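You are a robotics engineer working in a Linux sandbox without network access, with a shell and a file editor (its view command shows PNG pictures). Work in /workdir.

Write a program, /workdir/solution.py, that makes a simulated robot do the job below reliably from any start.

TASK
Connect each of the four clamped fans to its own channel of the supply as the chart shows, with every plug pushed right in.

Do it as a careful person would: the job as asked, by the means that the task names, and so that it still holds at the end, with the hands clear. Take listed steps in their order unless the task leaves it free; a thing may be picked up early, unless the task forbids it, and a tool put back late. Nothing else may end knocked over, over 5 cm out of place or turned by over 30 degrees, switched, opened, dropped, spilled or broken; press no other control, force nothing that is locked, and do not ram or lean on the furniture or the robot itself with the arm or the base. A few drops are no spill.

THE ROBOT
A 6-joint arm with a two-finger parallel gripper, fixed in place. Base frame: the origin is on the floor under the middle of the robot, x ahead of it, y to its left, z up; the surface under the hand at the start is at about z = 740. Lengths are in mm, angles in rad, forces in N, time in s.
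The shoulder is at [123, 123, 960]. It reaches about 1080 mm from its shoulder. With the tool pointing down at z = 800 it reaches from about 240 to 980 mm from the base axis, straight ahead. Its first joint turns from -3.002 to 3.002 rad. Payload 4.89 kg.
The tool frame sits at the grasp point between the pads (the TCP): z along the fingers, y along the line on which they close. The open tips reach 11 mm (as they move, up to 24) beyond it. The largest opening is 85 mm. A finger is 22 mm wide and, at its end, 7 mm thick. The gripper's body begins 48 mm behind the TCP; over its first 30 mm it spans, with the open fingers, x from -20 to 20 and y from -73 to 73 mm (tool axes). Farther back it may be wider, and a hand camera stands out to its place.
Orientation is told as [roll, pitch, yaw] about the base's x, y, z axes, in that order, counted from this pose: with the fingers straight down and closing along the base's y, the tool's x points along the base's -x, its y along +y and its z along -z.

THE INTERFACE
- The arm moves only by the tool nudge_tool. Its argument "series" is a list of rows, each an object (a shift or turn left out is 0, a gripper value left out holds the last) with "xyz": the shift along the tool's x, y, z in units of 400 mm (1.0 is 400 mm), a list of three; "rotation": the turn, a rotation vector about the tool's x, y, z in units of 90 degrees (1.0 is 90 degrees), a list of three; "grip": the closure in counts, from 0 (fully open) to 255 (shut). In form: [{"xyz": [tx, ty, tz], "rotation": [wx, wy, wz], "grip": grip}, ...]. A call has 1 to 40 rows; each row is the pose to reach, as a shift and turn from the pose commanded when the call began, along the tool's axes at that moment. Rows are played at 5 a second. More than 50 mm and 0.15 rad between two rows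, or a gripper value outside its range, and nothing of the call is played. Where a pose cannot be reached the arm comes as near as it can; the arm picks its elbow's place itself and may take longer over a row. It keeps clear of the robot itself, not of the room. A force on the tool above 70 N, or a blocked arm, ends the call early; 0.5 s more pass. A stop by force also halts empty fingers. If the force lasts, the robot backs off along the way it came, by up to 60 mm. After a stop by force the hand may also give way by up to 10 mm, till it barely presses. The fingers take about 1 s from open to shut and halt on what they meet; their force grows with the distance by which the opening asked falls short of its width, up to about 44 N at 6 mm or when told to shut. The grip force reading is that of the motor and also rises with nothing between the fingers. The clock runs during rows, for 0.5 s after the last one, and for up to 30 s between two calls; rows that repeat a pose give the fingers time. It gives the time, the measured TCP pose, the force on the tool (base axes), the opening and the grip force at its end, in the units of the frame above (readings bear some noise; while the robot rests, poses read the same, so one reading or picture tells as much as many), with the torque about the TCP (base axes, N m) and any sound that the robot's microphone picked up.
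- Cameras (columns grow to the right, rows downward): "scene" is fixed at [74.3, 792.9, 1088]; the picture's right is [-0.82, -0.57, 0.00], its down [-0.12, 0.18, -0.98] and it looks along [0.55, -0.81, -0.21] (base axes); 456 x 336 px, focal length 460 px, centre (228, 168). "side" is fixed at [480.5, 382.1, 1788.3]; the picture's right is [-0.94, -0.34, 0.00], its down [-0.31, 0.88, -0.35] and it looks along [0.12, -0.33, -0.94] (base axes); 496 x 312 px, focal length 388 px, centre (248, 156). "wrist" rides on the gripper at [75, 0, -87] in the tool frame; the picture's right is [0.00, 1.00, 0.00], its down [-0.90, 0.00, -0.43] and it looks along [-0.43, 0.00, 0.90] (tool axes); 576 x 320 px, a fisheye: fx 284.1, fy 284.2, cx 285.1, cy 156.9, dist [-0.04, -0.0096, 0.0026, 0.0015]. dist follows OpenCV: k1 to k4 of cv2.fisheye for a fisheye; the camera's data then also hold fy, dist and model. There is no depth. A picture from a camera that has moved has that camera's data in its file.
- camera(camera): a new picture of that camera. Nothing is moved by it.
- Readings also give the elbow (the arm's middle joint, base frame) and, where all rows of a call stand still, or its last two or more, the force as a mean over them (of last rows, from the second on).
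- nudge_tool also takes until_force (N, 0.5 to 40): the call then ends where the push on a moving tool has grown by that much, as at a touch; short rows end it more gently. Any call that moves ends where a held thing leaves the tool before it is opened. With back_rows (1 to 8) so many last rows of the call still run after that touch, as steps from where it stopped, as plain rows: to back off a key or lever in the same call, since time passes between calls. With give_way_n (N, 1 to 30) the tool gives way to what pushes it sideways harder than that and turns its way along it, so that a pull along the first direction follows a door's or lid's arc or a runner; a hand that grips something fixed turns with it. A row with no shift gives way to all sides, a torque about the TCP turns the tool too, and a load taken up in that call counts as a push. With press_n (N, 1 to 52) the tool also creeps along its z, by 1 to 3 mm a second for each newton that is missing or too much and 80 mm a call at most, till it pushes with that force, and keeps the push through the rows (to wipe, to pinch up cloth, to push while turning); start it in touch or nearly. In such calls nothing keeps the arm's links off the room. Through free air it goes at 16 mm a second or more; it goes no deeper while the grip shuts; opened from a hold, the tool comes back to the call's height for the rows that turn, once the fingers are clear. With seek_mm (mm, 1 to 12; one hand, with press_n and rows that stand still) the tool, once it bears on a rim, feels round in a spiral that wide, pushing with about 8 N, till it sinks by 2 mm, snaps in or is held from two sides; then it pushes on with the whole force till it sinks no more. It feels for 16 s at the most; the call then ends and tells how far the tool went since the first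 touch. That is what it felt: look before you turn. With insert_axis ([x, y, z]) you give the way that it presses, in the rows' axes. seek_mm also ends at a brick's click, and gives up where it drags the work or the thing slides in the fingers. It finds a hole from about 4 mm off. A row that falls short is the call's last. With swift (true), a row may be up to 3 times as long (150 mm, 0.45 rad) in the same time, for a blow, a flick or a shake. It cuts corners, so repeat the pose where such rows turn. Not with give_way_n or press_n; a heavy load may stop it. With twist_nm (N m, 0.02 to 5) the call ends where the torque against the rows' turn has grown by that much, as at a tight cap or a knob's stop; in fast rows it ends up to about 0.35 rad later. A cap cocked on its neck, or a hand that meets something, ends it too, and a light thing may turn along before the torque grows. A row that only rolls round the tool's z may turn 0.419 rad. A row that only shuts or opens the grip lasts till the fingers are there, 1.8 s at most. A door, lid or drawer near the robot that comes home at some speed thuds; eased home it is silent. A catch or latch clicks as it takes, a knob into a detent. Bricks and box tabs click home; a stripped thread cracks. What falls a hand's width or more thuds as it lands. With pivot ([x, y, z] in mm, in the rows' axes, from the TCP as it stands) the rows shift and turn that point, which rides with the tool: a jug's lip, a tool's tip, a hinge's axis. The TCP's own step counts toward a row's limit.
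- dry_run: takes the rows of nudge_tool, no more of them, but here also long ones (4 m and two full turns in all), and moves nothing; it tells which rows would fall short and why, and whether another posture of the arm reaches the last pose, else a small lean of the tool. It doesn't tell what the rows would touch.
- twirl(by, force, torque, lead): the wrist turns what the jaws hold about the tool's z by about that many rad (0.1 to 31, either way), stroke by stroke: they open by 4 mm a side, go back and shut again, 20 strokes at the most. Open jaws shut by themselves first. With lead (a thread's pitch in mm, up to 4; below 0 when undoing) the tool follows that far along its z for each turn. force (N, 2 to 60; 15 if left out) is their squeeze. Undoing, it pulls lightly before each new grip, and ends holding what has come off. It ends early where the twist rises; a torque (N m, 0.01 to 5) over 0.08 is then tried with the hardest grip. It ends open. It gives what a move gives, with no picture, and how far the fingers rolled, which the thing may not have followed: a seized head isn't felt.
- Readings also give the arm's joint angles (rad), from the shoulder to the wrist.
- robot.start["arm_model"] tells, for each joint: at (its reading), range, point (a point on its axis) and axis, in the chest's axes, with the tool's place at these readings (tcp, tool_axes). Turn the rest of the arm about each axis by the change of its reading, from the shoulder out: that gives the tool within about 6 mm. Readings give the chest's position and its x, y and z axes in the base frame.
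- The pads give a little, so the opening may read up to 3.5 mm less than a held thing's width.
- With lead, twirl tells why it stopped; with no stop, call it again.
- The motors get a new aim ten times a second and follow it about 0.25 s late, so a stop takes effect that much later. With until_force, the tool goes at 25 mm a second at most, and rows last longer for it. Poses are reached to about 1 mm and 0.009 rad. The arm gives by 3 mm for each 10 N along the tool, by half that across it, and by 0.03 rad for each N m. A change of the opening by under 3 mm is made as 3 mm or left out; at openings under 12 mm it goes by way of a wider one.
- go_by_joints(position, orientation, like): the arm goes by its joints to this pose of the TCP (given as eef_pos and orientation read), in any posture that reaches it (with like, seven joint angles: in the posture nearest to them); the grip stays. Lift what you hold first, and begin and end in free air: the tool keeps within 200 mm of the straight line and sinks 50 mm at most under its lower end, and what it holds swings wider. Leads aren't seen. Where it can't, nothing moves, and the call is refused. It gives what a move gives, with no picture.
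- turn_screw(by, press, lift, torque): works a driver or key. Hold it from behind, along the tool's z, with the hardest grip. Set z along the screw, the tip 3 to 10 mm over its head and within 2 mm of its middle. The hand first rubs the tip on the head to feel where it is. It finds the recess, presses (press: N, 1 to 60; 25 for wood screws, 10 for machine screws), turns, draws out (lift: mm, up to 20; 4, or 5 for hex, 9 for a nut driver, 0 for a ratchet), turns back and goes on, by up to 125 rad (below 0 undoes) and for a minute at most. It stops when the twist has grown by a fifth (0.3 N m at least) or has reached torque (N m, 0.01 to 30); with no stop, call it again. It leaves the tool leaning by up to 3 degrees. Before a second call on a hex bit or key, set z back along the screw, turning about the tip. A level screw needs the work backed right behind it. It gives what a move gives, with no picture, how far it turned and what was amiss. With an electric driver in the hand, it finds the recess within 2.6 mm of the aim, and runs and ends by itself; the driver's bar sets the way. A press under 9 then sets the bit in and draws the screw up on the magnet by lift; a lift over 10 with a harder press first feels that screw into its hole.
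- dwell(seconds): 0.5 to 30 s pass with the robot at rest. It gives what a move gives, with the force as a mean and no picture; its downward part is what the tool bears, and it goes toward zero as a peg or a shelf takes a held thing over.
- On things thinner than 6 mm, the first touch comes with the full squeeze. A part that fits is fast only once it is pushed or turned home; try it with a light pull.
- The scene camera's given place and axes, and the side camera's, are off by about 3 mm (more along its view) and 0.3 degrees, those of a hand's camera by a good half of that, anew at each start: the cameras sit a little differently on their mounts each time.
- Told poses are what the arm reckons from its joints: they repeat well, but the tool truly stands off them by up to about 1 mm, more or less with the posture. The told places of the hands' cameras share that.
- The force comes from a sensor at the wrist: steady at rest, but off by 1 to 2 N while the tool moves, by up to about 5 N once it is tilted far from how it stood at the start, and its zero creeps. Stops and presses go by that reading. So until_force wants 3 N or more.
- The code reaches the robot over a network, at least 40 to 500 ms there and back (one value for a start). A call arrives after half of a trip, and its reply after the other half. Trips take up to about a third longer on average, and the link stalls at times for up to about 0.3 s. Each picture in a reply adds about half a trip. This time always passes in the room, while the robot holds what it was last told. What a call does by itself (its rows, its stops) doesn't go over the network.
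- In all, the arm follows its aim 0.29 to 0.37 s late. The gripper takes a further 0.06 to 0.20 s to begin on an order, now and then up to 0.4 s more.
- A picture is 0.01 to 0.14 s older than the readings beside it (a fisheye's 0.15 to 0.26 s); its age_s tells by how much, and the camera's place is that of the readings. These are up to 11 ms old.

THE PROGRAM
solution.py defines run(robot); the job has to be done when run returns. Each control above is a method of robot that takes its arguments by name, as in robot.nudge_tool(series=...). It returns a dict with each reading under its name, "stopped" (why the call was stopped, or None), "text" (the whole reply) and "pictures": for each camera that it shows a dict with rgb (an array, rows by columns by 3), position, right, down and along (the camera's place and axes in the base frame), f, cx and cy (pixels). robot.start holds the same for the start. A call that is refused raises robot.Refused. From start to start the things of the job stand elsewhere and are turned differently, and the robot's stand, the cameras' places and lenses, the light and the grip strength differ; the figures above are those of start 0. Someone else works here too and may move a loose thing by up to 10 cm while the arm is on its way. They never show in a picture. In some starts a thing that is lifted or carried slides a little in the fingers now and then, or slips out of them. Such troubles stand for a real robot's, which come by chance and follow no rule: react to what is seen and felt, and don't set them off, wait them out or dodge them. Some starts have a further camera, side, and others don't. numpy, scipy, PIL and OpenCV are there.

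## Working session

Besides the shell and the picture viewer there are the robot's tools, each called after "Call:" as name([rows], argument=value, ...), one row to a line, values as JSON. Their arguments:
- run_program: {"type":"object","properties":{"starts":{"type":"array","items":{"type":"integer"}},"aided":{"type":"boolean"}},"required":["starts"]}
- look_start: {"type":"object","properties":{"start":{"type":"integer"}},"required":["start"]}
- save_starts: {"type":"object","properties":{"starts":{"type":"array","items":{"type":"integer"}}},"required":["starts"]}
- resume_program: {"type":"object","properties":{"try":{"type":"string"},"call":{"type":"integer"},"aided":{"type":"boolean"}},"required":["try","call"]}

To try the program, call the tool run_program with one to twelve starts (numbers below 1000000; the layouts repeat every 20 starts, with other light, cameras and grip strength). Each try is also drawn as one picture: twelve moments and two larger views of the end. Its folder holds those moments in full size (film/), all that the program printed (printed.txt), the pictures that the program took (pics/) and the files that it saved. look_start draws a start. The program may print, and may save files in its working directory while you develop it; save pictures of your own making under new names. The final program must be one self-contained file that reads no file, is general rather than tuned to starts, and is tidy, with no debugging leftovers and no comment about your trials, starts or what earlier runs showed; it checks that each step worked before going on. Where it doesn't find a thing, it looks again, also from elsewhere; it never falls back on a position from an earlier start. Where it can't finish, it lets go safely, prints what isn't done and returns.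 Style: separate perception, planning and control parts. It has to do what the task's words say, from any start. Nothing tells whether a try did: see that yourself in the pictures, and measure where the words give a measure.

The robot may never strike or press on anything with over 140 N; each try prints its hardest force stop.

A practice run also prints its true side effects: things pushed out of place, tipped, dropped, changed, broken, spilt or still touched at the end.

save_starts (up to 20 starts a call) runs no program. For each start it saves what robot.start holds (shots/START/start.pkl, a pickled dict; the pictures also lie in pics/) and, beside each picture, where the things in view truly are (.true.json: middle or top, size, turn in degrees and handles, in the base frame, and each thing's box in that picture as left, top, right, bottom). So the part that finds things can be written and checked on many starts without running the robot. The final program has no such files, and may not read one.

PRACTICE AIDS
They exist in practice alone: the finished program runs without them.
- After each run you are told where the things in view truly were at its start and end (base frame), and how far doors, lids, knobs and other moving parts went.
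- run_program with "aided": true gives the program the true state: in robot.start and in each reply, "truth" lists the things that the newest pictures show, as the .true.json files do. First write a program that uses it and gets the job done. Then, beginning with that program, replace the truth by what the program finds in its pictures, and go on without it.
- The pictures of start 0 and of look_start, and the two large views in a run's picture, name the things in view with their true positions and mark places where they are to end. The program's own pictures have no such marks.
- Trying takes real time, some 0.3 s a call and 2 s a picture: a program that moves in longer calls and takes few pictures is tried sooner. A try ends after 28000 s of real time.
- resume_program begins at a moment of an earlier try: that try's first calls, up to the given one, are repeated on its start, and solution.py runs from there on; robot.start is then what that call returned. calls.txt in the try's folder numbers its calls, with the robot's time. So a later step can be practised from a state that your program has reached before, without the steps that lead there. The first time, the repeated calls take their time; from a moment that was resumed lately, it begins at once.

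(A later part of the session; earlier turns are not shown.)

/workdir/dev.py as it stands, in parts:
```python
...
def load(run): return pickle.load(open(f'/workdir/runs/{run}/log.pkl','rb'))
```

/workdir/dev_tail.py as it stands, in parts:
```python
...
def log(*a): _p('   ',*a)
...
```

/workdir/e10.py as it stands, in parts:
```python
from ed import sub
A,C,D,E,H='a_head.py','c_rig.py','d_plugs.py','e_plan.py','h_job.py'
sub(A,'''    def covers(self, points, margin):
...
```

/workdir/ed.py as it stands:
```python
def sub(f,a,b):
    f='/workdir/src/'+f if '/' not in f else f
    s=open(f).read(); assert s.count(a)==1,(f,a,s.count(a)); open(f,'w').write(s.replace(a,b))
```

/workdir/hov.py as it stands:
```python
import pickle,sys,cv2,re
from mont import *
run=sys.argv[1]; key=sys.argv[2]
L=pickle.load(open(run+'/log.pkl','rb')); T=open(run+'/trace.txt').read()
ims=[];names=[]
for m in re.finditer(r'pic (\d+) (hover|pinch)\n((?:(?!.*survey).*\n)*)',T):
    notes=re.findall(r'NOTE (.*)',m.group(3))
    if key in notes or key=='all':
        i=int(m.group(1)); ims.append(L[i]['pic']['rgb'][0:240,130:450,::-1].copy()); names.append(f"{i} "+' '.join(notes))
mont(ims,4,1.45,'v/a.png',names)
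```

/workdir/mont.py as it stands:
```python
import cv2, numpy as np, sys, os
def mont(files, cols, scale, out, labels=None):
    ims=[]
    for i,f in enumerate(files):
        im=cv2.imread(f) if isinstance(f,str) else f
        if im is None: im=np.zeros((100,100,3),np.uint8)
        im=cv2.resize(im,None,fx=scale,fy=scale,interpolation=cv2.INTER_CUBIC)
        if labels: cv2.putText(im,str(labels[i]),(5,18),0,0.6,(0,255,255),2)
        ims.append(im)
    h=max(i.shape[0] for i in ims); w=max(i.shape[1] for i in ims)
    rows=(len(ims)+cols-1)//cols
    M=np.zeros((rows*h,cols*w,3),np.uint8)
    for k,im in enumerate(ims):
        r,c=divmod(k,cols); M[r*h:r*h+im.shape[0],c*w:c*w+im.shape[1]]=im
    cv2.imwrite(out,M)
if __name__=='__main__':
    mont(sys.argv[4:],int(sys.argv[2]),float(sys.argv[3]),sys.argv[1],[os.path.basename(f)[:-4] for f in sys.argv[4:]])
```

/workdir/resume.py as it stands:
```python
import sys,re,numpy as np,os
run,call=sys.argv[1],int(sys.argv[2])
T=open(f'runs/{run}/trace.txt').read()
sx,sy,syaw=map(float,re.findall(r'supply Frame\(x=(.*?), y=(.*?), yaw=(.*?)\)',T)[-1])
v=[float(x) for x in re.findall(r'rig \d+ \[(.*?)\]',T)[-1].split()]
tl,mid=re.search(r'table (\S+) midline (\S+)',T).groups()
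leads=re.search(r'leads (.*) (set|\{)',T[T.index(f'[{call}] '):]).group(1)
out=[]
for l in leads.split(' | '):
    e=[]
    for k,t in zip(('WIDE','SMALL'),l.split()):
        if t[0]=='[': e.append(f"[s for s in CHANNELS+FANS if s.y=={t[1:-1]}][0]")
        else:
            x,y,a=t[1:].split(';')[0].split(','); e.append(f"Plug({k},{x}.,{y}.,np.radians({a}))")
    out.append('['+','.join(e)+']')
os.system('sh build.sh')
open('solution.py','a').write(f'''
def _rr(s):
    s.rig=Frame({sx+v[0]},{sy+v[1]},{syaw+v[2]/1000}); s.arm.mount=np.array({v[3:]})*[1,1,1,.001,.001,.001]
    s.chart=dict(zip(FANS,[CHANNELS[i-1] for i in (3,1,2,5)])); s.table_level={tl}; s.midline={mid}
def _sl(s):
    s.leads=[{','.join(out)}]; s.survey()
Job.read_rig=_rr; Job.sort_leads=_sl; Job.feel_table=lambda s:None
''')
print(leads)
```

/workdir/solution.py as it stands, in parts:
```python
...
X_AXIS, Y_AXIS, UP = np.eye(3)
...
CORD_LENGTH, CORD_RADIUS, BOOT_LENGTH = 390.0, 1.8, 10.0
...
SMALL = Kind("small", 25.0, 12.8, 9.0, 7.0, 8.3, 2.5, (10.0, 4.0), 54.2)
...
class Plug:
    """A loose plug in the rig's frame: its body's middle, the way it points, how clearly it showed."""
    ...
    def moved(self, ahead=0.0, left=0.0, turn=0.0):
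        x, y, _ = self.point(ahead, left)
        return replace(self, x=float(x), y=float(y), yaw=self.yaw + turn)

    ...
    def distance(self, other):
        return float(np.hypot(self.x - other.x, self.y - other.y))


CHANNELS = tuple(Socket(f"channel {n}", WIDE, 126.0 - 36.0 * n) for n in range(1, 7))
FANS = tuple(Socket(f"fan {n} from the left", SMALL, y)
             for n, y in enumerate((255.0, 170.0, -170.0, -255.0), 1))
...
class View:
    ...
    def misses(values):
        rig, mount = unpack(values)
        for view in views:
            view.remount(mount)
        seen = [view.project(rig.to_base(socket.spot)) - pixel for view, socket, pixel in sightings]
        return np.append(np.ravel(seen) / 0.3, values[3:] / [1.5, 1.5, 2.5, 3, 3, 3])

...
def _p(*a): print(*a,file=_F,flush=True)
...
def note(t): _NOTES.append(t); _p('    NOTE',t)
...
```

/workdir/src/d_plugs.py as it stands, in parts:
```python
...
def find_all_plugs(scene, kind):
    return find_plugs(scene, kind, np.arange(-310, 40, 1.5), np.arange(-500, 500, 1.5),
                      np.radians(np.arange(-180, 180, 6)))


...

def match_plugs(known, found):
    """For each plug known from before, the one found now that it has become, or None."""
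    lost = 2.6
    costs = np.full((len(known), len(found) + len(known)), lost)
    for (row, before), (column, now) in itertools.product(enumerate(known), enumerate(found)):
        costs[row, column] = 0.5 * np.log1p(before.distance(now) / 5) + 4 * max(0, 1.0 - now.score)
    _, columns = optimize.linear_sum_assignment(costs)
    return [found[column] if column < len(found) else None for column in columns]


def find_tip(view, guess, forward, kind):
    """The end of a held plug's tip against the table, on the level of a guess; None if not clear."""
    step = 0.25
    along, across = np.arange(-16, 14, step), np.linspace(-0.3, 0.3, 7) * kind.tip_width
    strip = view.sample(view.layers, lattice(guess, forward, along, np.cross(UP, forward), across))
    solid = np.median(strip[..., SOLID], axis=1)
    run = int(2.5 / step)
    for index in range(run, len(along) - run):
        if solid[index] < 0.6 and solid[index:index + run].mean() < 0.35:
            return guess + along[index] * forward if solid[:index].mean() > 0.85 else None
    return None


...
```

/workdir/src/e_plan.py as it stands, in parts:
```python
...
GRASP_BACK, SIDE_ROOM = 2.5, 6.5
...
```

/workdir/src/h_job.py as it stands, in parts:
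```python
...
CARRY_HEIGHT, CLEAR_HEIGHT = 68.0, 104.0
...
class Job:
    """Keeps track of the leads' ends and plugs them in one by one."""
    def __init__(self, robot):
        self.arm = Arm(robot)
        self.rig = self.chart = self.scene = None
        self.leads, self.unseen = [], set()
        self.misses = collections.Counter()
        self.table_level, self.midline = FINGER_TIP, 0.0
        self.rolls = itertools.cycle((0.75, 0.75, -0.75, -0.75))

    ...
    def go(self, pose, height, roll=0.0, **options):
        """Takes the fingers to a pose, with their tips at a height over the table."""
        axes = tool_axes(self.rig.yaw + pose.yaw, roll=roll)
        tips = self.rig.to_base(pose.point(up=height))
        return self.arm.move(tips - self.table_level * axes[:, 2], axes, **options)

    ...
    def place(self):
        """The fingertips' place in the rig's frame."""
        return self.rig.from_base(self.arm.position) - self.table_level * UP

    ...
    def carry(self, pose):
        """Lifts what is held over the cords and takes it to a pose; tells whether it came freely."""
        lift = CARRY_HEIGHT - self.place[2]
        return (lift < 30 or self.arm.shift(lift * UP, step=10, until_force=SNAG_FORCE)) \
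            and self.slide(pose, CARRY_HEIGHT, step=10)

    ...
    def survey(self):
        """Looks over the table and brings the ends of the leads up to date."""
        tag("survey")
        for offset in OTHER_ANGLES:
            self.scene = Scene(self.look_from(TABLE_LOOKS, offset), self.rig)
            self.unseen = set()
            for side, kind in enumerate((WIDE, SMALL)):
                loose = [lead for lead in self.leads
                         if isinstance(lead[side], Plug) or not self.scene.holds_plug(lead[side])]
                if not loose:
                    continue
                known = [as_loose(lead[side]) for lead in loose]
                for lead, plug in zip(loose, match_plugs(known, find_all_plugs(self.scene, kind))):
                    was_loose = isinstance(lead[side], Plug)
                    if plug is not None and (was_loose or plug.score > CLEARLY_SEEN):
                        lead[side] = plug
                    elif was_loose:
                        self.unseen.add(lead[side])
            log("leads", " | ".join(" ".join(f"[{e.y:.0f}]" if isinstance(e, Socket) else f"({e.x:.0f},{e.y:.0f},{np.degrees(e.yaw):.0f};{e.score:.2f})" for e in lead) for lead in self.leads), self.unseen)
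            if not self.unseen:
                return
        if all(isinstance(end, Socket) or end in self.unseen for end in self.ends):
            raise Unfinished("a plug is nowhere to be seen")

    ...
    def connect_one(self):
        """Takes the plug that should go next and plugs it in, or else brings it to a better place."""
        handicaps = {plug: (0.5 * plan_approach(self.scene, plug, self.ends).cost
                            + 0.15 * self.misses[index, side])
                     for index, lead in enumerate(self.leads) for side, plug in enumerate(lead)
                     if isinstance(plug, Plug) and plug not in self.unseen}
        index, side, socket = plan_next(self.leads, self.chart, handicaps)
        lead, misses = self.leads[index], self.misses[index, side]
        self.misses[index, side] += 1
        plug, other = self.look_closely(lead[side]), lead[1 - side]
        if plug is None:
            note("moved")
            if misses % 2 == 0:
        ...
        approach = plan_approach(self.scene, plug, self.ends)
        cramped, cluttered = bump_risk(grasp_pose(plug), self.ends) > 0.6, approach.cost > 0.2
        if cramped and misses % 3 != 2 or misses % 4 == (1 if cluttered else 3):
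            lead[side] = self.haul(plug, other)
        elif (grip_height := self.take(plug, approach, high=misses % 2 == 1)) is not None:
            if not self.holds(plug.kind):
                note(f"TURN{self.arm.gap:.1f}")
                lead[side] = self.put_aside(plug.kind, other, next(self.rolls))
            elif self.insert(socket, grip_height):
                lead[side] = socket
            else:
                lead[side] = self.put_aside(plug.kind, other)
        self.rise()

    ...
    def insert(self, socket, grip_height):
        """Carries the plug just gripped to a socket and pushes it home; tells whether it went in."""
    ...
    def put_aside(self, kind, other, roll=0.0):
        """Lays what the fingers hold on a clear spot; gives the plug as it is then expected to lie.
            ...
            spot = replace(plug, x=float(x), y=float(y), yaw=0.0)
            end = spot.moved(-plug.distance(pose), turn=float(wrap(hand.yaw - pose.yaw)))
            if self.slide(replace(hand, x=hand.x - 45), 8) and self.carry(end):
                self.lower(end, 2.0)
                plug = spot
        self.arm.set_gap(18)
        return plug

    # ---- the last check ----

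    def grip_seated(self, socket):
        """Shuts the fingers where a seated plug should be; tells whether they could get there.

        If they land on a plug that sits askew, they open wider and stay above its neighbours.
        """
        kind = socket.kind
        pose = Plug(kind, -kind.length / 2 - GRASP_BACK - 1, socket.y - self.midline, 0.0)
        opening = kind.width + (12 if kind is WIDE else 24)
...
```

Call:
run_program(starts=[305,306,310])

```text
start 305: the program ran to its end; ended at 608 s after 316 calls; force stops 0; side effects: none; picture: runs/050_start305/film.png
truly, at the start (base frame, mm): charging lead middle [655.0, 208.0, 742.0]; wide plug middle [780.0, 210.0, 745.0], turned -69.0 degrees; small plug middle [750.0, 289.0, 744.0], turned -69.0 degrees; charging lead middle [623.0, 102.0, 742.0]; wide plug middle [744.0, 71.0, 745.0], turned -85.0 degrees; small plug middle [736.0, 154.0, 744.0], turned -85.0 degrees; charging lead middle [637.0, -65.0, 742.0]; wide plug middle [756.0, -27.0, 745.0], turned -92.0 degrees; small plug middle [753.0, -111.0, 744.0], turned -92.0 degrees; charging lead middle [567.0, -67.0, 743.0]; wide plug middle [691.0, -83.0, 745.0], turned -117.0 degrees; small plug middle [652.0, -158.0, 744.0], turned -117.0 degrees
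truly, at the end (base frame, mm): charging lead middle [723.0, 136.0, 770.0]; wide plug middle [825.0, 18.0, 786.0], turned -90.0 degrees; small plug middle [825.0, 255.0, 794.0], turned -90.0 degrees; charging lead middle [713.0, 118.0, 765.0]; wide plug middle [825.0, 90.0, 786.0], turned -90.0 degrees; small plug middle [825.0, 170.0, 794.0], turned -90.0 degrees; charging lead middle [723.0, -56.0, 764.0]; wide plug middle [825.0, 54.0, 786.0], turned -90.0 degrees; small plug middle [825.0, -170.0, 794.0], turned -90.0 degrees; charging lead middle [719.0, -156.0, 765.0]; wide plug middle [825.0, -54.0, 786.0], turned -90.0 degrees; small plug middle [825.0, -255.0, 794.0], turned -90.0 degrees; channel chart middle [1121.0, 0.0, 873.0], turned -90.0 degrees
All four fans are connected as the chart shows.
real 562 cpu 46
w90 ok8.4 w54 ok8.3 w18 ok8.2 s-255 ok6.7 s170 ok6.1 s255 ok6.7 w-54 land40,-0FR0:0.15 ok8.1 s-170 ok6.7

start 306: the program ran to its end; ended at 586 s after 317 calls; force stops 0; side effects: none; picture: runs/050_start306/film.png
truly, at the start (base frame, mm): charging lead middle [447.0, 109.0, 743.0]; wide plug middle [572.0, 111.0, 746.0], turned -69.0 degrees; small plug middle [541.0, 190.0, 744.0], turned -69.0 degrees; charging lead middle [520.0, 65.0, 742.0]; wide plug middle [604.0, -27.0, 745.0], turned -118.0 degrees; small plug middle [643.0, 47.0, 744.0], turned -118.0 degrees; charging lead middle [513.0, -119.0, 742.0]; wide plug middle [629.0, -74.0, 745.0], turned -88.0 degrees; small plug middle [631.0, -158.0, 744.0], turned -88.0 degrees; charging lead middle [511.0, -305.0, 742.0]; wide plug middle [584.0, -205.0, 745.0], turned -56.0 degrees; small plug middle [631.0, -274.0, 744.0], turned -56.0 degrees
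truly, at the end (base frame, mm): charging lead middle [574.0, 88.0, 767.0]; wide plug middle [675.0, -32.0, 786.0], turned -90.0 degrees; small plug middle [675.0, 205.0, 794.0], turned -90.0 degrees; charging lead middle [569.0, 81.0, 758.0]; wide plug middle [675.0, 40.0, 786.0], turned -90.0 degrees; small plug middle [675.0, 120.0, 794.0], turned -90.0 degrees; charging lead middle [573.0, -107.0, 764.0]; wide plug middle [675.0, 4.0, 786.0], turned -90.0 degrees; small plug middle [675.0, -220.0, 794.0], turned -90.0 degrees; charging lead middle [569.0, -206.0, 765.0]; wide plug middle [675.0, -104.0, 786.0], turned -90.0 degrees; small plug middle [675.0, -305.0, 794.0], turned -90.0 degrees; channel chart middle [971.0, -50.0, 873.0], turned -90.0 degrees
All four fans are connected as the chart shows.
real 559 cpu 46
s170 ok6.2 s255 ok6.0 w90 ok8.3 w54 ok8.7 w-54 ok8.8 s-255 ok7.0 s-170 ok7.1 w18 land40,8FR0:0.19 ok8.2

start 310: the program ran to its end; ended at 552 s after 316 calls; force stops 0; side effects: none; picture: runs/050_start310/film.png
truly, at the start (base frame, mm): charging lead middle [629.0, 237.0, 742.0]; wide plug middle [742.0, 182.0, 745.0], turned -96.0 degrees; small plug middle [750.0, 266.0, 744.0], turned -96.0 degrees; charging lead middle [591.0, 84.0, 744.0]; wide plug middle [715.0, 62.0, 746.0], turned -80.0 degrees; small plug middle [699.0, 145.0, 744.0], turned -79.0 degrees; charging lead middle [617.0, 35.0, 742.0]; wide plug middle [734.0, -4.0, 745.0], turned -125.0 degrees; small plug middle [684.0, -71.0, 744.0], turned -125.0 degrees; charging lead middle [569.0, -159.0, 742.0]; wide plug middle [692.0, -139.0, 745.0], turned -100.0 degrees; small plug middle [677.0, -221.0, 744.0], turned -100.0 degrees
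truly, at the end (base frame, mm): charging lead middle [673.0, 138.0, 770.0]; wide plug middle [775.0, 18.0, 786.0], turned -90.0 degrees; small plug middle [775.0, 255.0, 794.0], turned -90.0 degrees; charging lead middle [663.0, 116.0, 764.0]; wide plug middle [775.0, 90.0, 786.0], turned -90.0 degrees; small plug middle [775.0, 170.0, 794.0], turned -90.0 degrees; charging lead middle [672.0, -58.0, 764.0]; wide plug middle [775.0, 54.0, 786.0], turned -90.0 degrees; small plug middle [775.0, -170.0, 794.0], turned -90.0 degrees; charging lead middle [669.0, -159.0, 764.0]; wide plug middle [775.0, -54.0, 786.0], turned -90.0 degrees; small plug middle [775.0, -255.0, 794.0], turned -90.0 degrees; channel chart middle [1071.0, 0.0, 873.0], turned -90.0 degrees
All four fans are connected as the chart shows.
real 536 cpu 46
w90 ok8.9 s255 ok6.2 s-255 ok7.2 s-170 ok7.4 w54 ok8.8 w18 ok8.5 s170 ok6.4 w-54 land40,0FR0:0.15 ok8.5
```

Call:
run_program(starts=[308,309,313])

```text
start 308: the program ran to its end; ended at 724 s after 365 calls; force stops 0; side effects: none; picture: runs/051_start308/film.png
truly, at the start (base frame, mm): charging lead middle [535.0, 227.0, 742.0]; wide plug middle [619.0, 135.0, 745.0], turned -118.0 degrees; small plug middle [658.0, 209.0, 744.0], turned -118.0 degrees; charging lead middle [579.0, 7.0, 742.0]; wide plug middle [705.0, 2.0, 745.0], turned -78.0 degrees; small plug middle [678.0, 81.0, 744.0], turned -70.0 degrees; charging lead middle [545.0, -57.0, 744.0]; wide plug middle [670.0, -65.0, 745.0], turned -114.0 degrees; small plug middle [637.0, -141.0, 744.0], turned -115.0 degrees; charging lead middle [580.0, -273.0, 742.0]; wide plug middle [705.0, -279.0, 745.0], turned -113.0 degrees; small plug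 middle [672.0, -357.0, 744.0], turned -113.0 degrees
truly, at the end (base frame, mm): charging lead middle [673.0, 88.0, 771.0]; wide plug middle [775.0, -32.0, 786.0], turned -90.0 degrees; small plug middle [775.0, 205.0, 794.0], turned -90.0 degrees; charging lead middle [663.0, 68.0, 765.0]; wide plug middle [775.0, 40.0, 786.0], turned -90.0 degrees; small plug middle [775.0, 120.0, 794.0], turned -90.0 degrees; charging lead middle [673.0, -110.0, 765.0]; wide plug middle [775.0, 4.0, 786.0], turned -90.0 degrees; small plug middle [775.0, -220.0, 794.0], turned -90.0 degrees; charging lead middle [669.0, -204.0, 765.0]; wide plug middle [775.0, -104.0, 786.0], turned -90.0 degrees; small plug middle [775.0, -305.0, 794.0], turned -90.0 degrees; channel chart middle [1071.0, -50.0, 873.0], turned -90.0 degrees
All four fans are connected as the chart shows.
real 598 cpu 54
w90 ok8.4 s-170 ok7.1 w54 ok9.0 w18 MISS7.2 f-0.4 p5 MISS7.0 f-0.1 p8 ASKEW w-54 ok8.7 s-255 ok7.3 s255 ok7.9 w18 ok8.1 s170 ok6.5

start 309: the program ran to its end; ended at 643 s after 316 calls; force stops 0; side effects: none; picture: runs/051_start309/film.png
truly, at the start (base frame, mm): charging lead middle [704.0, 166.0, 742.0]; wide plug middle [824.0, 132.0, 745.0], turned -86.0 degrees; small plug middle [819.0, 216.0, 744.0], turned -86.0 degrees; charging lead middle [700.0, 57.0, 742.0]; wide plug middle [783.0, -37.0, 745.0], turned -119.0 degrees; small plug middle [823.0, 37.0, 744.0], turned -119.0 degrees; charging lead middle [659.0, -244.0, 742.0]; wide plug middle [755.0, -162.0, 745.0], turned -55.0 degrees; small plug middle [781.0, -240.0, 744.0], turned -75.0 degrees; charging lead middle [715.0, -340.0, 742.0]; wide plug middle [837.0, -306.0, 745.0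], turned -93.0 degrees; small plug middle [828.0, -389.0, 744.0], turned -96.0 degrees
truly, at the end (base frame, mm): charging lead middle [773.0, 36.0, 769.0]; wide plug middle [875.0, -82.0, 786.0], turned -90.0 degrees; small plug middle [875.0, 155.0, 794.0], turned -90.0 degrees; charging lead middle [762.0, 38.0, 764.0]; wide plug middle [875.0, -10.0, 786.0], turned -90.0 degrees; small plug middle [875.0, 70.0, 794.0], turned -90.0 degrees; charging lead middle [772.0, -157.0, 765.0]; wide plug middle [875.0, -46.0, 786.0], turned -90.0 degrees; small plug middle [875.0, -270.0, 794.0], turned -90.0 degrees; charging lead middle [769.0, -254.0, 765.0]; wide plug middle [875.0, -154.0, 786.0], turned -90.0 degrees; small plug middle [875.0, -355.0, 794.0], turned -90.0 degrees; channel chart middle [1173.0, -106.0, 873.0], turned -90.0 degrees
All four fans are connected as the chart shows.
real 494 cpu 46
s170 ok6.6 w90 ok8.9 w18 ok8.7 SLACK2.3 s255 ok6.5 w54 ok8.5 w-54 ok9.1 s-170 ok7.8 s-255 ok7.1

start 313: the program ran to its end; ended at 772 s after 382 calls; force stops 0; side effects: none; picture: runs/051_start313/film.png
truly, at the start (base frame, mm): charging lead middle [605.0, 332.0, 742.0]; wide plug middle [676.0, 229.0, 745.0], turned -125.0 degrees; small plug middle [725.0, 298.0, 744.0], turned -126.0 degrees; charging lead middle [667.0, 103.0, 742.0]; wide plug middle [789.0, 73.0, 745.0], turned -84.0 degrees; small plug middle [780.0, 157.0, 744.0], turned -84.0 degrees; charging lead middle [665.0, -45.0, 742.0]; wide plug middle [767.0, 27.0, 745.0], turned -74.0 degrees; small plug middle [790.0, -54.0, 744.0], turned -74.0 degrees; charging lead middle [573.0, -72.0, 743.0]; wide plug middle [694.0, -102.0, 746.0],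 turned -124.0 degrees; small plug middle [647.0, -173.0, 744.0], turned -123.0 degrees
truly, at the end (base frame, mm): charging lead middle [725.0, 183.0, 768.0]; wide plug middle [825.0, 68.0, 787.0], turned -90.0 degrees; small plug middle [825.0, 305.0, 794.0], turned -90.0 degrees; charging lead middle [714.0, 196.0, 763.0]; wide plug middle [825.0, 140.0, 786.0], turned -90.0 degrees; small plug middle [825.0, 220.0, 794.0], turned -90.0 degrees; charging lead middle [723.0, -7.0, 764.0]; wide plug middle [825.0, 104.0, 786.0], turned -90.0 degrees; small plug middle [825.0, -120.0, 794.0], turned -90.0 degrees; charging lead middle [719.0, -107.0, 765.0]; wide plug middle [825.0, -4.0, 786.0], turned -90.0 degrees; small plug middle [825.0, -205.0, 794.0], turned -90.0 degrees; channel chart middle [1121.0, 68.0, 873.0], turned -90.0 degrees
All four fans are connected as the chart shows.
real 615 cpu 56
w18 ok8.7 s170 ok7.1 s-255 ok7.2 s255 ok7.8 w90 land-12,16R0:0.12 LOST w54 ok8.8 w-54 ok9.0 s-170 ok7.1 w90 ok8.5
```

```bash
cd /workdir && grep -n -A62 "NOTE s255" runs/048_start312/trace.txt | head -64 | grep -v "pic.*survey\|gap 8[45]" | cut -c1-175; grep -A22 "NOTE land-12,16" runs/051_start313/trace.txt | cut -c1-175; grep -o '"name": "channel chart", "middle": [^]]*' shots/{3,9,13}/pics/*.true.json | head -4; python hov.py runs/048_start312 s255
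```

```text
284:    NOTE s255
285-    NOTE HAUL
286-    pinch [1.59, 1.59, 1.13, 1.15, 1.18, 1.21, 1.24, 1.27, 1.3, 1.33, 1.36, 0.84, 0.42]
287-[220] t=413.0 [639.6, 34.2, 857.6] [0.0, 0.005, 0.747] F[0.0, 0.2, -0.4] gap 17.9  
288-[221] t=417.5 [639.6, 33.6, 772.5] [0.0, 0.005, 0.747] F[-0.3, 0.5, -0.6] gap 17.9  
289-[222] t=419.5 [640.4, 34.0, 764.3] [0.002, 0.005, 0.747] F[-0.4, 0.3, -0.4] gap 17.9  
290-[223] t=421.4 [640.4, 34.0, 764.3] [0.0, 0.005, 0.756] F[-0.4, -0.2, -0.4] gap 2.9  
291-[224] pic 69 pinch
292-    pinched 2.9
293-[225] t=423.9 [624.1, 34.2, 767.2] [0.002, 0.007, 0.756] F[-0.5, 0.3, -0.7] gap 2.9  stopped in row 7: the force on the tool changed by as much as was aske
294-[226] t=425.7 [624.1, 34.2, 767.3] [0.002, 0.005, 0.756] F[-0.4, 0.3, -0.8] gap 17.6  
295-[227] t=428.0 [623.8, 34.3, 866.9] [0.002, 0.005, 0.756] F[-0.5, 0.2, -0.7] gap 17.6  
304-    holds fan 2 from the left 0.0
305-    leads [54] [-170] | [90] (-32,152,24;0.94) | [-54] [-255] | [18] (-14,160,12;0.66) set()
306-    plan [(7.18, 3, 1, 255.0), (7.31, 1, 1, 170.0)]
307-[236] t=442.0 [798.5, 113.9, 868.3] [0.004, 0.004, 0.211] F[-0.4, -0.2, -0.1] gap 0.0  
308-[237] pic 74 hover
309-    take Plug(kind=small, x=-10.0, y=164.5, yaw=0.3141592653589793, score=0.7616777420043945) to fan 1 from the left turn -0.0 bump 1.0
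310:    NOTE s255
311-    NOTE HAUL
312-    pinch [3.31, 2.32, 2.18, 1.19, 1.18, 1.21, 1.24, 1.27, 1.3, 1.33, 0.96, 0.64, 0.42]
313-[238] t=445.3 [645.6, 51.6, 858.3] [0.0, 0.002, 0.435] F[-0.2, 0.5, -0.2] gap 17.9  
314-[239] t=449.8 [645.2, 51.1, 772.2] [0.0, 0.003, 0.433] F[-0.4, 0.0, 0.0] gap 17.9  
315-[240] t=451.8 [645.2, 51.2, 764.4] [0.0, 0.003, 0.433] F[-0.3, -0.2, -0.2] gap 17.9  
316-[241] t=453.7 [645.3, 51.2, 764.5] [-0.001, 0.003, 0.435] F[-0.5, -0.1, 0.3] gap 2.9  
317-[242] pic 75 pinch
318-    pinched 2.9
319-[243] t=457.6 [600.5, 51.4, 771.8] [-0.001, 0.003, 0.435] F[0.1, -0.2, -0.7] gap 2.9 pop 
320-[244] t=460.9 [600.3, 51.5, 832.0] [0.0, 0.003, 0.433] F[-0.1, 0.3, -0.7] gap 2.9  
321-[245] t=465.9 [540.1, 123.9, 832.4] [0.0, -0.002, 0.003] F[2.5, -1.4, -1.2] gap 2.9  stopped in row 11: the force on the tool changed by as much as was ask
322-[246] t=467.4 [540.1, 123.9, 832.4] [0.0, -0.002, 0.003] F[-0.1, -0.2, -0.5] gap 17.6  
323-[247] t=469.1 [539.7, 123.8, 867.7] [0.0, -0.002, 0.003] F[0.1, -0.5, -0.6] gap 17.6  
332-    leads [54] [-170] | [90] (-145,145,18;1.00) | [-54] [-255] | [18] (-146,164,36;1.04) set()
333-    plan [(0.93, 1, 1, 170.0), (1.34, 3, 1, 255.0)]
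334-[256] t=483.1 [669.2, 101.6, 868.1] [-0.001, -0.002, 0.323] F[-0.3, -0.7, -0.5] gap 0.0  
335-[257] pic 80 hover
336-    take Plug(kind=small, x=-143.5, y=146.0, yaw=0.34906585039886595, score=1.271695613861084) to fan 2 from the left turn -0.0 bump 0.0
337-    NOTE s170
338-    NOTE land36,-0FR0:0.15
339-[258] t=484.7 [677.9, 106.5, 857.5] [-0.002, -0.002, 0.358] F[-0.5, -0.1, -0.4] gap 0.0  
340-[259] t=488.5 [678.1, 106.4, 790.1] [-0.002, -0.002, 0.358] F[-0.2, -0.3, -0.2] gap 0.0  
341-[260] t=490.4 [677.7, 106.3, 781.3] [-0.002, -0.002, 0.358] F[-0.2, -0.2, -0.1] gap 0.0  
342-[261] t=492.7 [677.8, 106.5, 767.9] [-0.002, -0.002, 0.358] F[0.1, -0.2, -0.3] gap 0.0  
343-[262] t=494.6 [677.8, 106.5, 767.9] [-0.002, -0.002, 0.358] F[-0.2, 0.0, -0.5] gap 25.9  
344-[263] t=497.6 [644.0, 93.9, 768.2] [-0.002, -0.002, 0.358] F[-0.1, -0.5, -0.4] gap 25.9  
345-[264] t=499.5 [644.0, 93.9, 768.2] [-0.002, -0.002, 0.358] F[0.0, -0.5, -0.7] gap 12.8  
346-[265] pic 81 held
347-    tip [-21.5  -0.4  23.7] height 4.300000000000068
    NOTE land-12,16R0:0.12
[180] t=351.9 [781.1, 96.7, 857.9] [-0.003, 0.0, -0.209] F[0.3, -1.1, 0.1] gap 0.0  
[181] t=356.1 [781.7, 96.5, 784.2] [-0.002, 0.002, -0.209] F[-0.2, -1.1, 0.3] gap 0.0  
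[182] t=358.2 [781.9, 96.5, 777.1] [-0.002, 0.002, -0.209] F[-0.1, -0.6, -0.2] gap 0.0  
[183] t=360.3 [789.2, 78.7, 776.8] [-0.002, 0.002, -0.211] F[-2.0, 1.8, 0.5] gap 0.0  
[184] t=362.5 [790.1, 79.1, 776.8] [-0.003, 0.002, -0.211] F[-0.4, 1.6, 0.0] gap 28.5  
[185] t=365.1 [789.8, 78.7, 765.4] [-0.005, 0.002, -0.211] F[-0.3, 1.3, 1.9] gap 28.5  
[186] t=367.1 [789.6, 77.8, 764.7] [-0.005, 0.002, -0.213] F[-3.0, -0.6, 1.4] gap 16.7  
[187] pic 66 held
    tip [-24.5   1.5  19.2] height 1.1000000000000227
[188] t=370.4 [790.0, 78.5, 802.8] [-0.003, 0.005, -0.213] F[-0.9, -0.6, -0.3] gap 16.7  stopped in row 5: the force on the tool changed by as much as was aske
    NOTE LOST
[189] t=375.4 [749.8, 142.9, 830.8] [0.0, -0.004, -0.002] F[0.8, -0.5, 0.4] gap 16.7  
[190] t=378.9 [749.3, 143.6, 773.5] [0.0, -0.004, -0.002] F[0.3, -0.5, 0.4] gap 16.7  
[191] t=381.0 [749.3, 143.5, 765.5] [0.0, -0.004, -0.002] F[0.7, -0.4, 1.2] gap 16.7  
[192] t=382.8 [749.3, 143.5, 765.5] [0.0, -0.004, -0.002] F[0.8, -1.1, 1.2] gap 29.3  
[193] t=385.4 [749.2, 143.4, 867.2] [0.0, -0.004, -0.002] F[0.3, -0.9, -0.5] gap 29.3  
[194] t=388.1 [794.0, -118.5, 1040.7] [-0.004, 0.25, -0.002] F[0.4, -0.7, 0.1] gap 85.1  
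[195] pic 67 survey
[196] t=390.8 [584.7, -117.7, 1082.9] [0.0, 0.049, -0.002] F[1.2, -0.4, -0.2] gap 85.1  
[197] pic 68 survey
[198] t=394.1 [584.0, 221.2, 1083.3] [-0.002, 0.051, -0.002] F[0.1, -1.0, 0.1] gap 85.1  
[199] pic 69 survey
```

View /workdir/v/a.png

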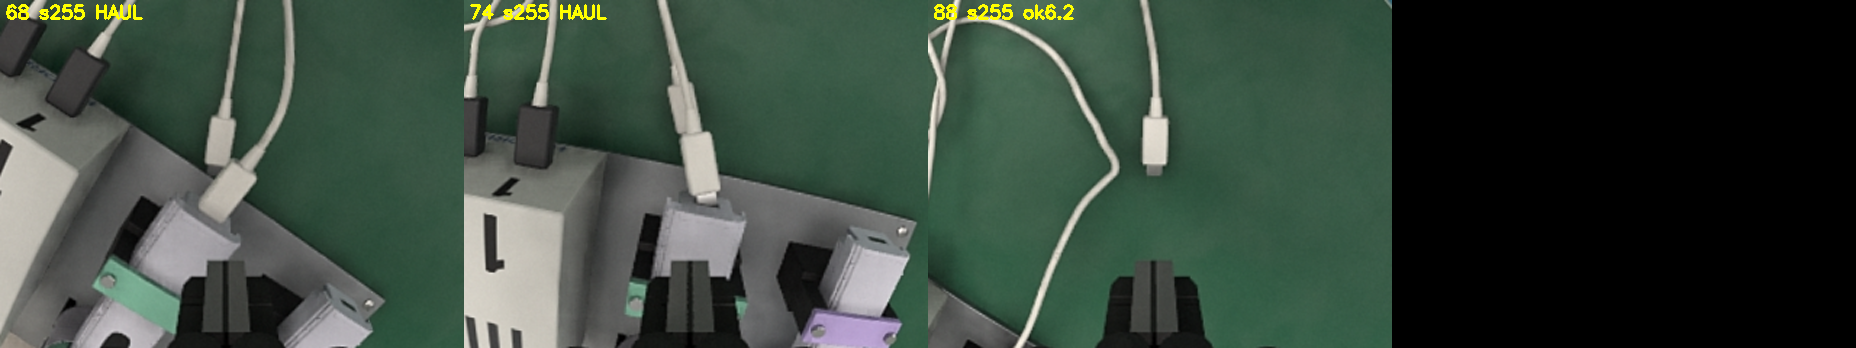

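```bash
cd /workdir && grep "leads\|NOTE [ws]\|holds" runs/048_start312/trace.txt | cut -c1-200; python - <<'E'
import pickle,cv2,numpy as np,glob
from mont import *
L=pickle.load(open('runs/048_start312/log.pkl','rb'))
idx=[67,69,73,75,79,80]
mont([np.clip(255*(L[i]['pic']['rgb'][:260,120:456,::-1]/255.)**0.8,0,255).astype(np.uint8) for i in idx],3,1.6,'v/a.png',[f"{i} {L[i]['name']}" for i in idx])
E
grep -l "channel chart" shots/*/pics/*.true.json | head -3; grep -rh -o "channel chart middle \[[^]]*\]" runs/*_start{3,13,113,213,9,209}/*.txt 2>/dev/null | sort | uniq -c
```

```text
    NOTE w18
    leads (-58,-40,-30;1.18) (-103,-110,-36;1.16) | (-142,80,36;1.13) (-176,160,30;1.17) | (-198,-92,24;1.09) (-158,-166,30;1.15) | [18] (-74,144,18;1.18) set()
    NOTE w90
    leads (-58,-40,-30;1.17) (-103,-108,-30;1.15) | [90] (-176,160,24;1.17) | (-198,-92,24;1.11) (-158,-166,24;1.15) | [18] (-74,144,18;1.21) set()
    NOTE s170
    leads (-58,-38,-30;1.12) (-108,-102,-54;1.13) | [90] [170] | (-198,-92,24;1.09) (-158,-166,24;1.14) | [18] (-30,158,-18;0.98) set()
    NOTE s-255
    leads (-58,-40,-36;1.14) (-108,-102,-54;1.16) | [90] [170] | (-196,-90,42;1.13) [-255] | [18] (-28,158,-18;0.98) set()
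    NOTE s-170
    leads (-55,-38,-48;1.14) [-170] | [90] [170] | (-196,-90,42;1.09) [-255] | [18] (-24,160,-150;0.81) set()
    NOTE w54
    leads [54] [-170] | [90] [170] | (-196,-90,42;1.11) [-255] | [18] (-20,162,30;0.82) set()
    NOTE w-54
    leads [54] [-170] | [90] [170] | [-54] [-255] | [18] (-20,163,36;0.81) set()
    NOTE s255
    holds fan 2 from the left 0.0
    leads [54] [-170] | [90] (-32,152,24;0.94) | [-54] [-255] | [18] (-14,160,12;0.66) set()
    NOTE s255
    leads [54] [-170] | [90] (-145,145,18;1.00) | [-54] [-255] | [18] (-146,164,36;1.04) set()
    NOTE s170
    leads [54] [-170] | [90] [170] | [-54] [-255] | [18] (-166,170,36;1.17) set()
    NOTE s255
    leads [54] [-170] | [90] [170] | [-54] [-255] | [18] [255] set()
    leads [54] [-170] | [90] [170] | [-54] [-255] | [18] [255] set()
```

View /workdir/v/a.png

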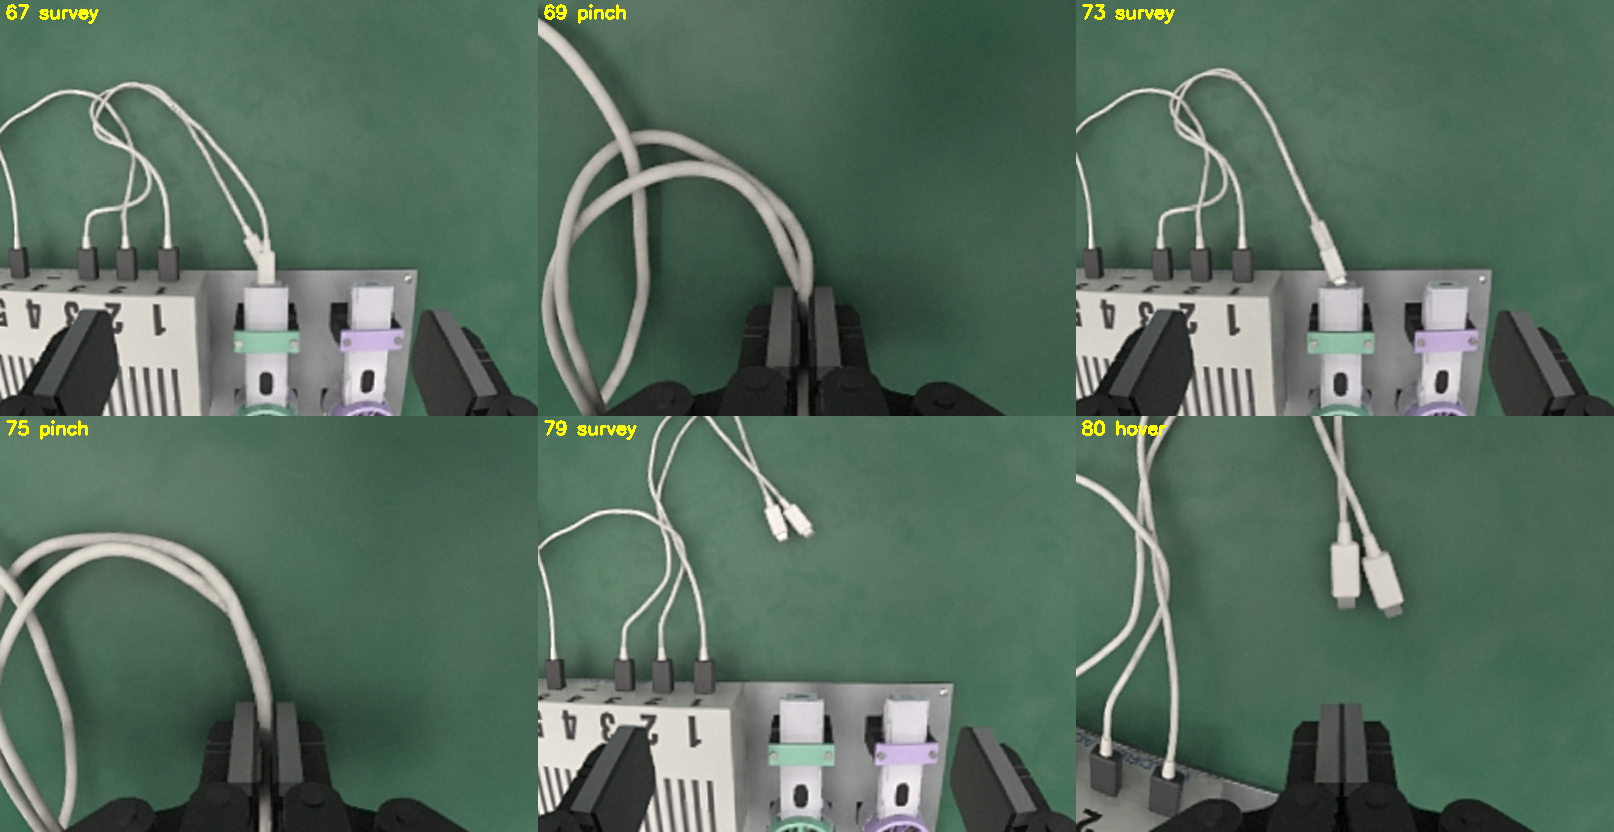

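```bash
cd /workdir && cat > t22.py <<'E'
import glob,re,numpy as np,itertools
rows=[]
for f in sorted(glob.glob('runs/0[1-9]*/trace.txt')):
    S=[]
    for l in re.findall(r'leads (.*) (?:set|\{)',open(f).read()):
        try: S.append([[ (-25.,float(t[1:-1]),1) if t[0]=='[' else (*map(float,t[1:].split(',')[:2]),0) for t in x.split()] for x in l.split(' | ')])
        except: pass
    for k,(a,b) in enumerate(zip(S,S[1:])):
        for side in (0,1):
            idx=[i for i in range(4) if not b[i][side][2]]
            for i,j in itertools.combinations(idx,2):
                d=lambda p,q:np.hypot(a[p][side][0]-b[q][side][0],a[p][side][1]-b[q][side][1])
                c=lambda p,q:0.5*np.log1p(d(p,q)/5)
                rows.append((c(i,j)+c(j,i)-c(i,i)-c(j,j),f[5:17],k,side,round(d(i,i)),round(d(j,j)),round(d(i,j)),round(d(j,i))))
rows.sort()
for r in rows[:22]: print(round(r[0],2),*r[1:])
print(len(rows))
E
python t22.py; ls runs/048_start300/film | tail -8
```

```text
0.01 048_start312 7 1 113 132 115 132
0.2 048_start312 6 1 19 7 15 16
1.26 014_start113 5 1 8 120 180 109
1.33 051_start313 3 0 79 1 54 116
1.35 030_start163 9 0 89 0 106 58
1.47 030_start163 3 0 99 0 83 106
1.5 026_start145 3 1 92 1 122 88
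1.53 038_start212 8 1 57 12 165 127
1.69 032_start164 1 0 1 4 34 37
1.72 015_start115 2 0 5 4 48 50
1.75 049_start304 0 0 2 4 37 42
1.76 039_start215 2 0 4 4 48 48
1.77 012_start104 0 0 1 4 37 40
1.82 037_start209 1 0 189 0 302 116
1.84 032_start164 0 0 1 3 37 40
1.84 029_start161 0 1 2 73 124 163
1.86 026_start145 2 1 80 0 133 122
2.05 032_start164 2 0 0 0 34 34
2.08 038_start212 6 1 64 0 179 115
2.09 038_start212 17 1 29 1 123 97
2.15 019_start124 0 0 0 0 38 38
2.18 051_start313 2 0 2 1 52 53
1134
04_107s.png
05_140s.png
06_186s.png
07_234s.png
08_297s.png
09_381s.png
10_502s.png
11_612s.png
```

View /workdir/runs/048_start312/film.png

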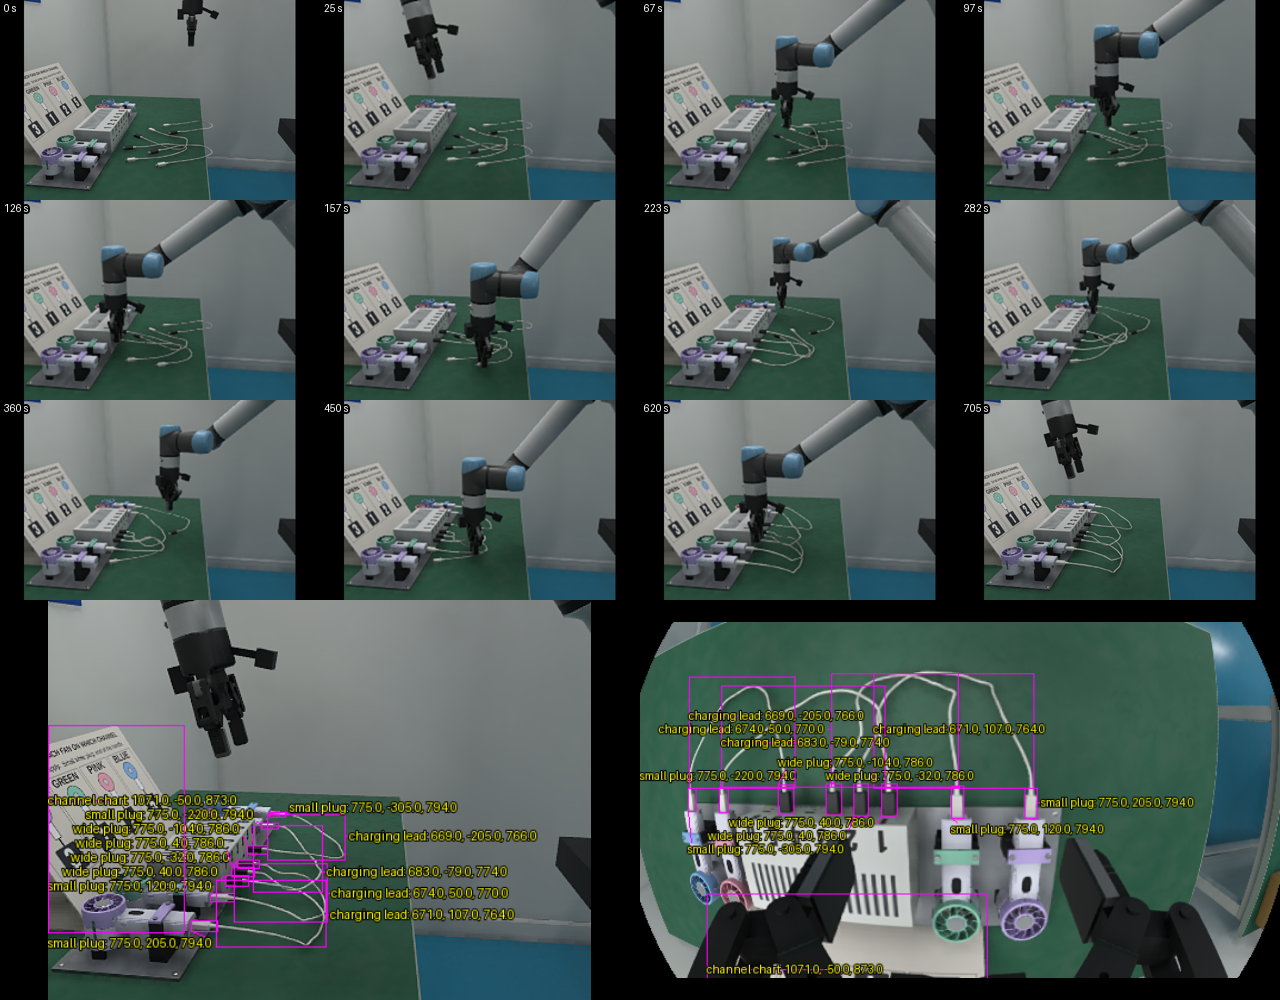

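```bash
cd /workdir && ls runs/048_start312 && cp src_bak2/e_plan.py src/e_plan.py && python - <<'E'
from ed import sub
sub('d_plugs.py','''def match_plugs(known, found):
''','''def move_cost(before, now):
    return 0.5 * np.log1p(before.distance(now) / 5)


def match_plugs(known, found):
''')
sub('d_plugs.py','0.5 * np.log1p(before.distance(now) / 5) + 4 *','move_cost(before, now) + 4 *')
sub('d_plugs.py','''def find_tip(view''','''def find_mixed_up(known, matched):
    """The indices of the matched plugs that fit about as well with their places exchanged."""
    seen = [index for index, plug in enumerate(matched) if plug is not None]
    costs = {(i, j): move_cost(known[i], matched[j]) for i in seen for j in seen}
    return {i for i, j in itertools.permutations(seen, 2)
            if costs[i, j] + costs[j, i] < costs[i, i] + costs[j, j] + 0.8}


def find_tip(view''')
sub('h_job.py','''        self.leads, self.unseen = [], set()
''','''        self.leads, self.unseen, self.doubted = [], set(), set()
''')
sub('h_job.py','''                for lead, plug in zip(loose, match_plugs(known, find_all_plugs(self.scene, kind))):
''','''                matched = match_plugs(known, find_all_plugs(self.scene, kind))
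                self.doubted |= {(self.leads.index(loose[i]), side) for i in find_mixed_up(known, matched)}
                for lead, plug in zip(loose, matched):
''')
sub('h_job.py','for lead in self.leads), self.unseen)','for lead in self.leads), self.unseen, self.doubted or "")')
sub('h_job.py','''                            + 0.15 * self.misses[index, side])
''','''                            + 0.15 * self.misses[index, side] + 9 * ((index, side) in self.doubted))
''')
sub('h_job.py','''            elif self.insert(socket, grip_height):
''','''            elif len(rivals := self.rivals(index, side)) > 1:
                self.tell_apart(lead, rivals, side, socket)
            elif self.insert(socket, grip_height):
''')
sub('h_job.py','''    # ---- the last check ----
''','''    # ---- plugs that may have been mixed up ----

    def rivals(self, index, side):
        """The half connected leads that a plug may belong to, if that is in doubt."""
        if (index, side) not in self.doubted:
            return []
        return [lead for other, lead in enumerate(self.leads) if (other, side) in self.doubted
                and isinstance(lead[side], Plug) and isinstance(lead[1 - side], Socket)]

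    def tell_apart(self, lead, rivals, side, goal):
        """Draws the held plug's cord taut: its other end sits in the socket a cord's length away."""
        anchors = np.array([rival[1 - side].tail for rival in rivals])
        x, y, _ = anchors.mean(axis=0)
        pose = Plug(goal.kind, x, y, np.copysign(2.1, goal.y - y)).moved(CORD_LENGTH - 130)
        if self.carry(pose):
            taut = not self.go(pose.moved(260), CARRY_HEIGHT, step=2, until_force=3.0)
            tail = replace(pose, x=self.place[0], y=self.place[1]).moved(GRASP_BACK).tail + CARRY_HEIGHT * UP
            misfits = abs(np.linalg.norm(anchors - tail, axis=1) - CORD_LENGTH)
            log("taut", taut, anchors, tail, np.linalg.norm(anchors - tail, axis=1))
            note(f"PULL{misfits.min():.0f}/{misfits.max():.0f}")
            self.go(pose, CARRY_HEIGHT, step=10)
            if taut and misfits.min() < 18:
                owner = rivals[np.argmin(misfits)]
                lead[side], lead = owner[side], owner
                self.doubted.remove((self.leads.index(owner), side))
        lead[side] = self.put_aside(goal.kind, lead[1 - side])

    # ---- the last check ----
''')
E
grep -n "^\[22[67]\]\|^\[24[67]\]" runs/048_start312/trace.txt | cut -c1-60; cat > mk312.sh <<'E'
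python resume.py 048_start312 227 && cat >> solution.py <<'F'
def _sl2(s):
    t=s.arm.reading['t']; _p('t',t); P=lambda x,y,a:Plug(SMALL,x,y,np.radians(a))
    a,b=(P(-20.,163.,36),FANS[1]) if t<430 else (P(-14.,160.,12),P(-32.,152.,24))
    s.leads=[[CHANNELS[1],FANS[2]],[CHANNELS[0],b],[CHANNELS[4],FANS[3]],[CHANNELS[2],a]]
    s.misses[3,1]=1 if t<430 else 2
    s.survey()
Job.sort_leads=_sl2
F
E
sh mk312.sh
```

```text
calls.txt
film
film.png
log.pkl
pics
printed.txt
solution.py
trace.txt
294:[226] t=425.7 [624.1, 34.2, 767.3] [0.002, 0.005, 0.756]
295:[227] t=428.0 [623.8, 34.3, 866.9] [0.002, 0.005, 0.756]
322:[246] t=467.4 [540.1, 123.9, 832.4] [0.0, -0.002, 0.003]
323:[247] t=469.1 [539.7, 123.8, 867.7] [0.0, -0.002, 0.003]
[54] [-170] | [90] (-32,152,24;0.94) | [-54] [-255] | [18] (-14,160,12;0.66)
```

Call:
resume_program(try="048_start312", call=247)

```text
start 312: the program ran to its end; ended at 813 s after 183 calls; force stops 0; side effects: none; picture: runs/052_start312/film.png
truly, at the start (base frame, mm): charging lead middle [526.0, 17.0, 744.0]; wide plug middle [648.0, 32.0, 746.0], turned -61.0 degrees; small plug middle [612.0, 109.0, 744.0], turned -63.0 degrees; charging lead middle [617.0, 15.0, 745.0]; wide plug middle [742.0, 13.0, 745.0], turned -73.0 degrees; small plug middle [714.0, 92.0, 744.0], turned -71.0 degrees; charging lead middle [609.0, -62.0, 745.0]; wide plug middle [731.0, -88.0, 745.0], turned -120.0 degrees; small plug middle [686.0, -158.0, 744.0], turned -123.0 degrees; charging lead middle [506.0, -232.0, 742.0]; wide plug middle [592.0, -141.0, 745.0], turned -63.0 degrees; small plug middle [630.0, -216.0, 744.0], turned -63.0 degrees
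truly, at the end (base frame, mm): charging lead middle [669.0, 57.0, 764.0]; wide plug middle [775.0, 40.0, 786.0], turned -90.0 degrees; small plug middle [775.0, 120.0, 794.0], turned -90.0 degrees; charging lead middle [681.0, 100.0, 765.0]; wide plug middle [775.0, -32.0, 784.0], turned -90.0 degrees; small plug middle [775.0, 205.0, 794.0], turned -90.0 degrees; charging lead middle [679.0, -89.0, 765.0]; wide plug middle [775.0, 4.0, 786.0], turned -90.0 degrees; small plug middle [775.0, -220.0, 794.0], turned -90.0 degrees; charging lead middle [669.0, -205.0, 765.0]; wide plug middle [775.0, -104.0, 786.0], turned -90.0 degrees; small plug middle [775.0, -305.0, 794.0], turned -90.0 degrees; channel chart middle [1071.0, -50.0, 873.0], turned -90.0 degrees
All four fans are connected as the chart shows.
real 444 cpu 14
s170 land36,-0FR0:0.15 PULL16/46 s255 ok6.5 s170 HAUL s170 ok6.7
```

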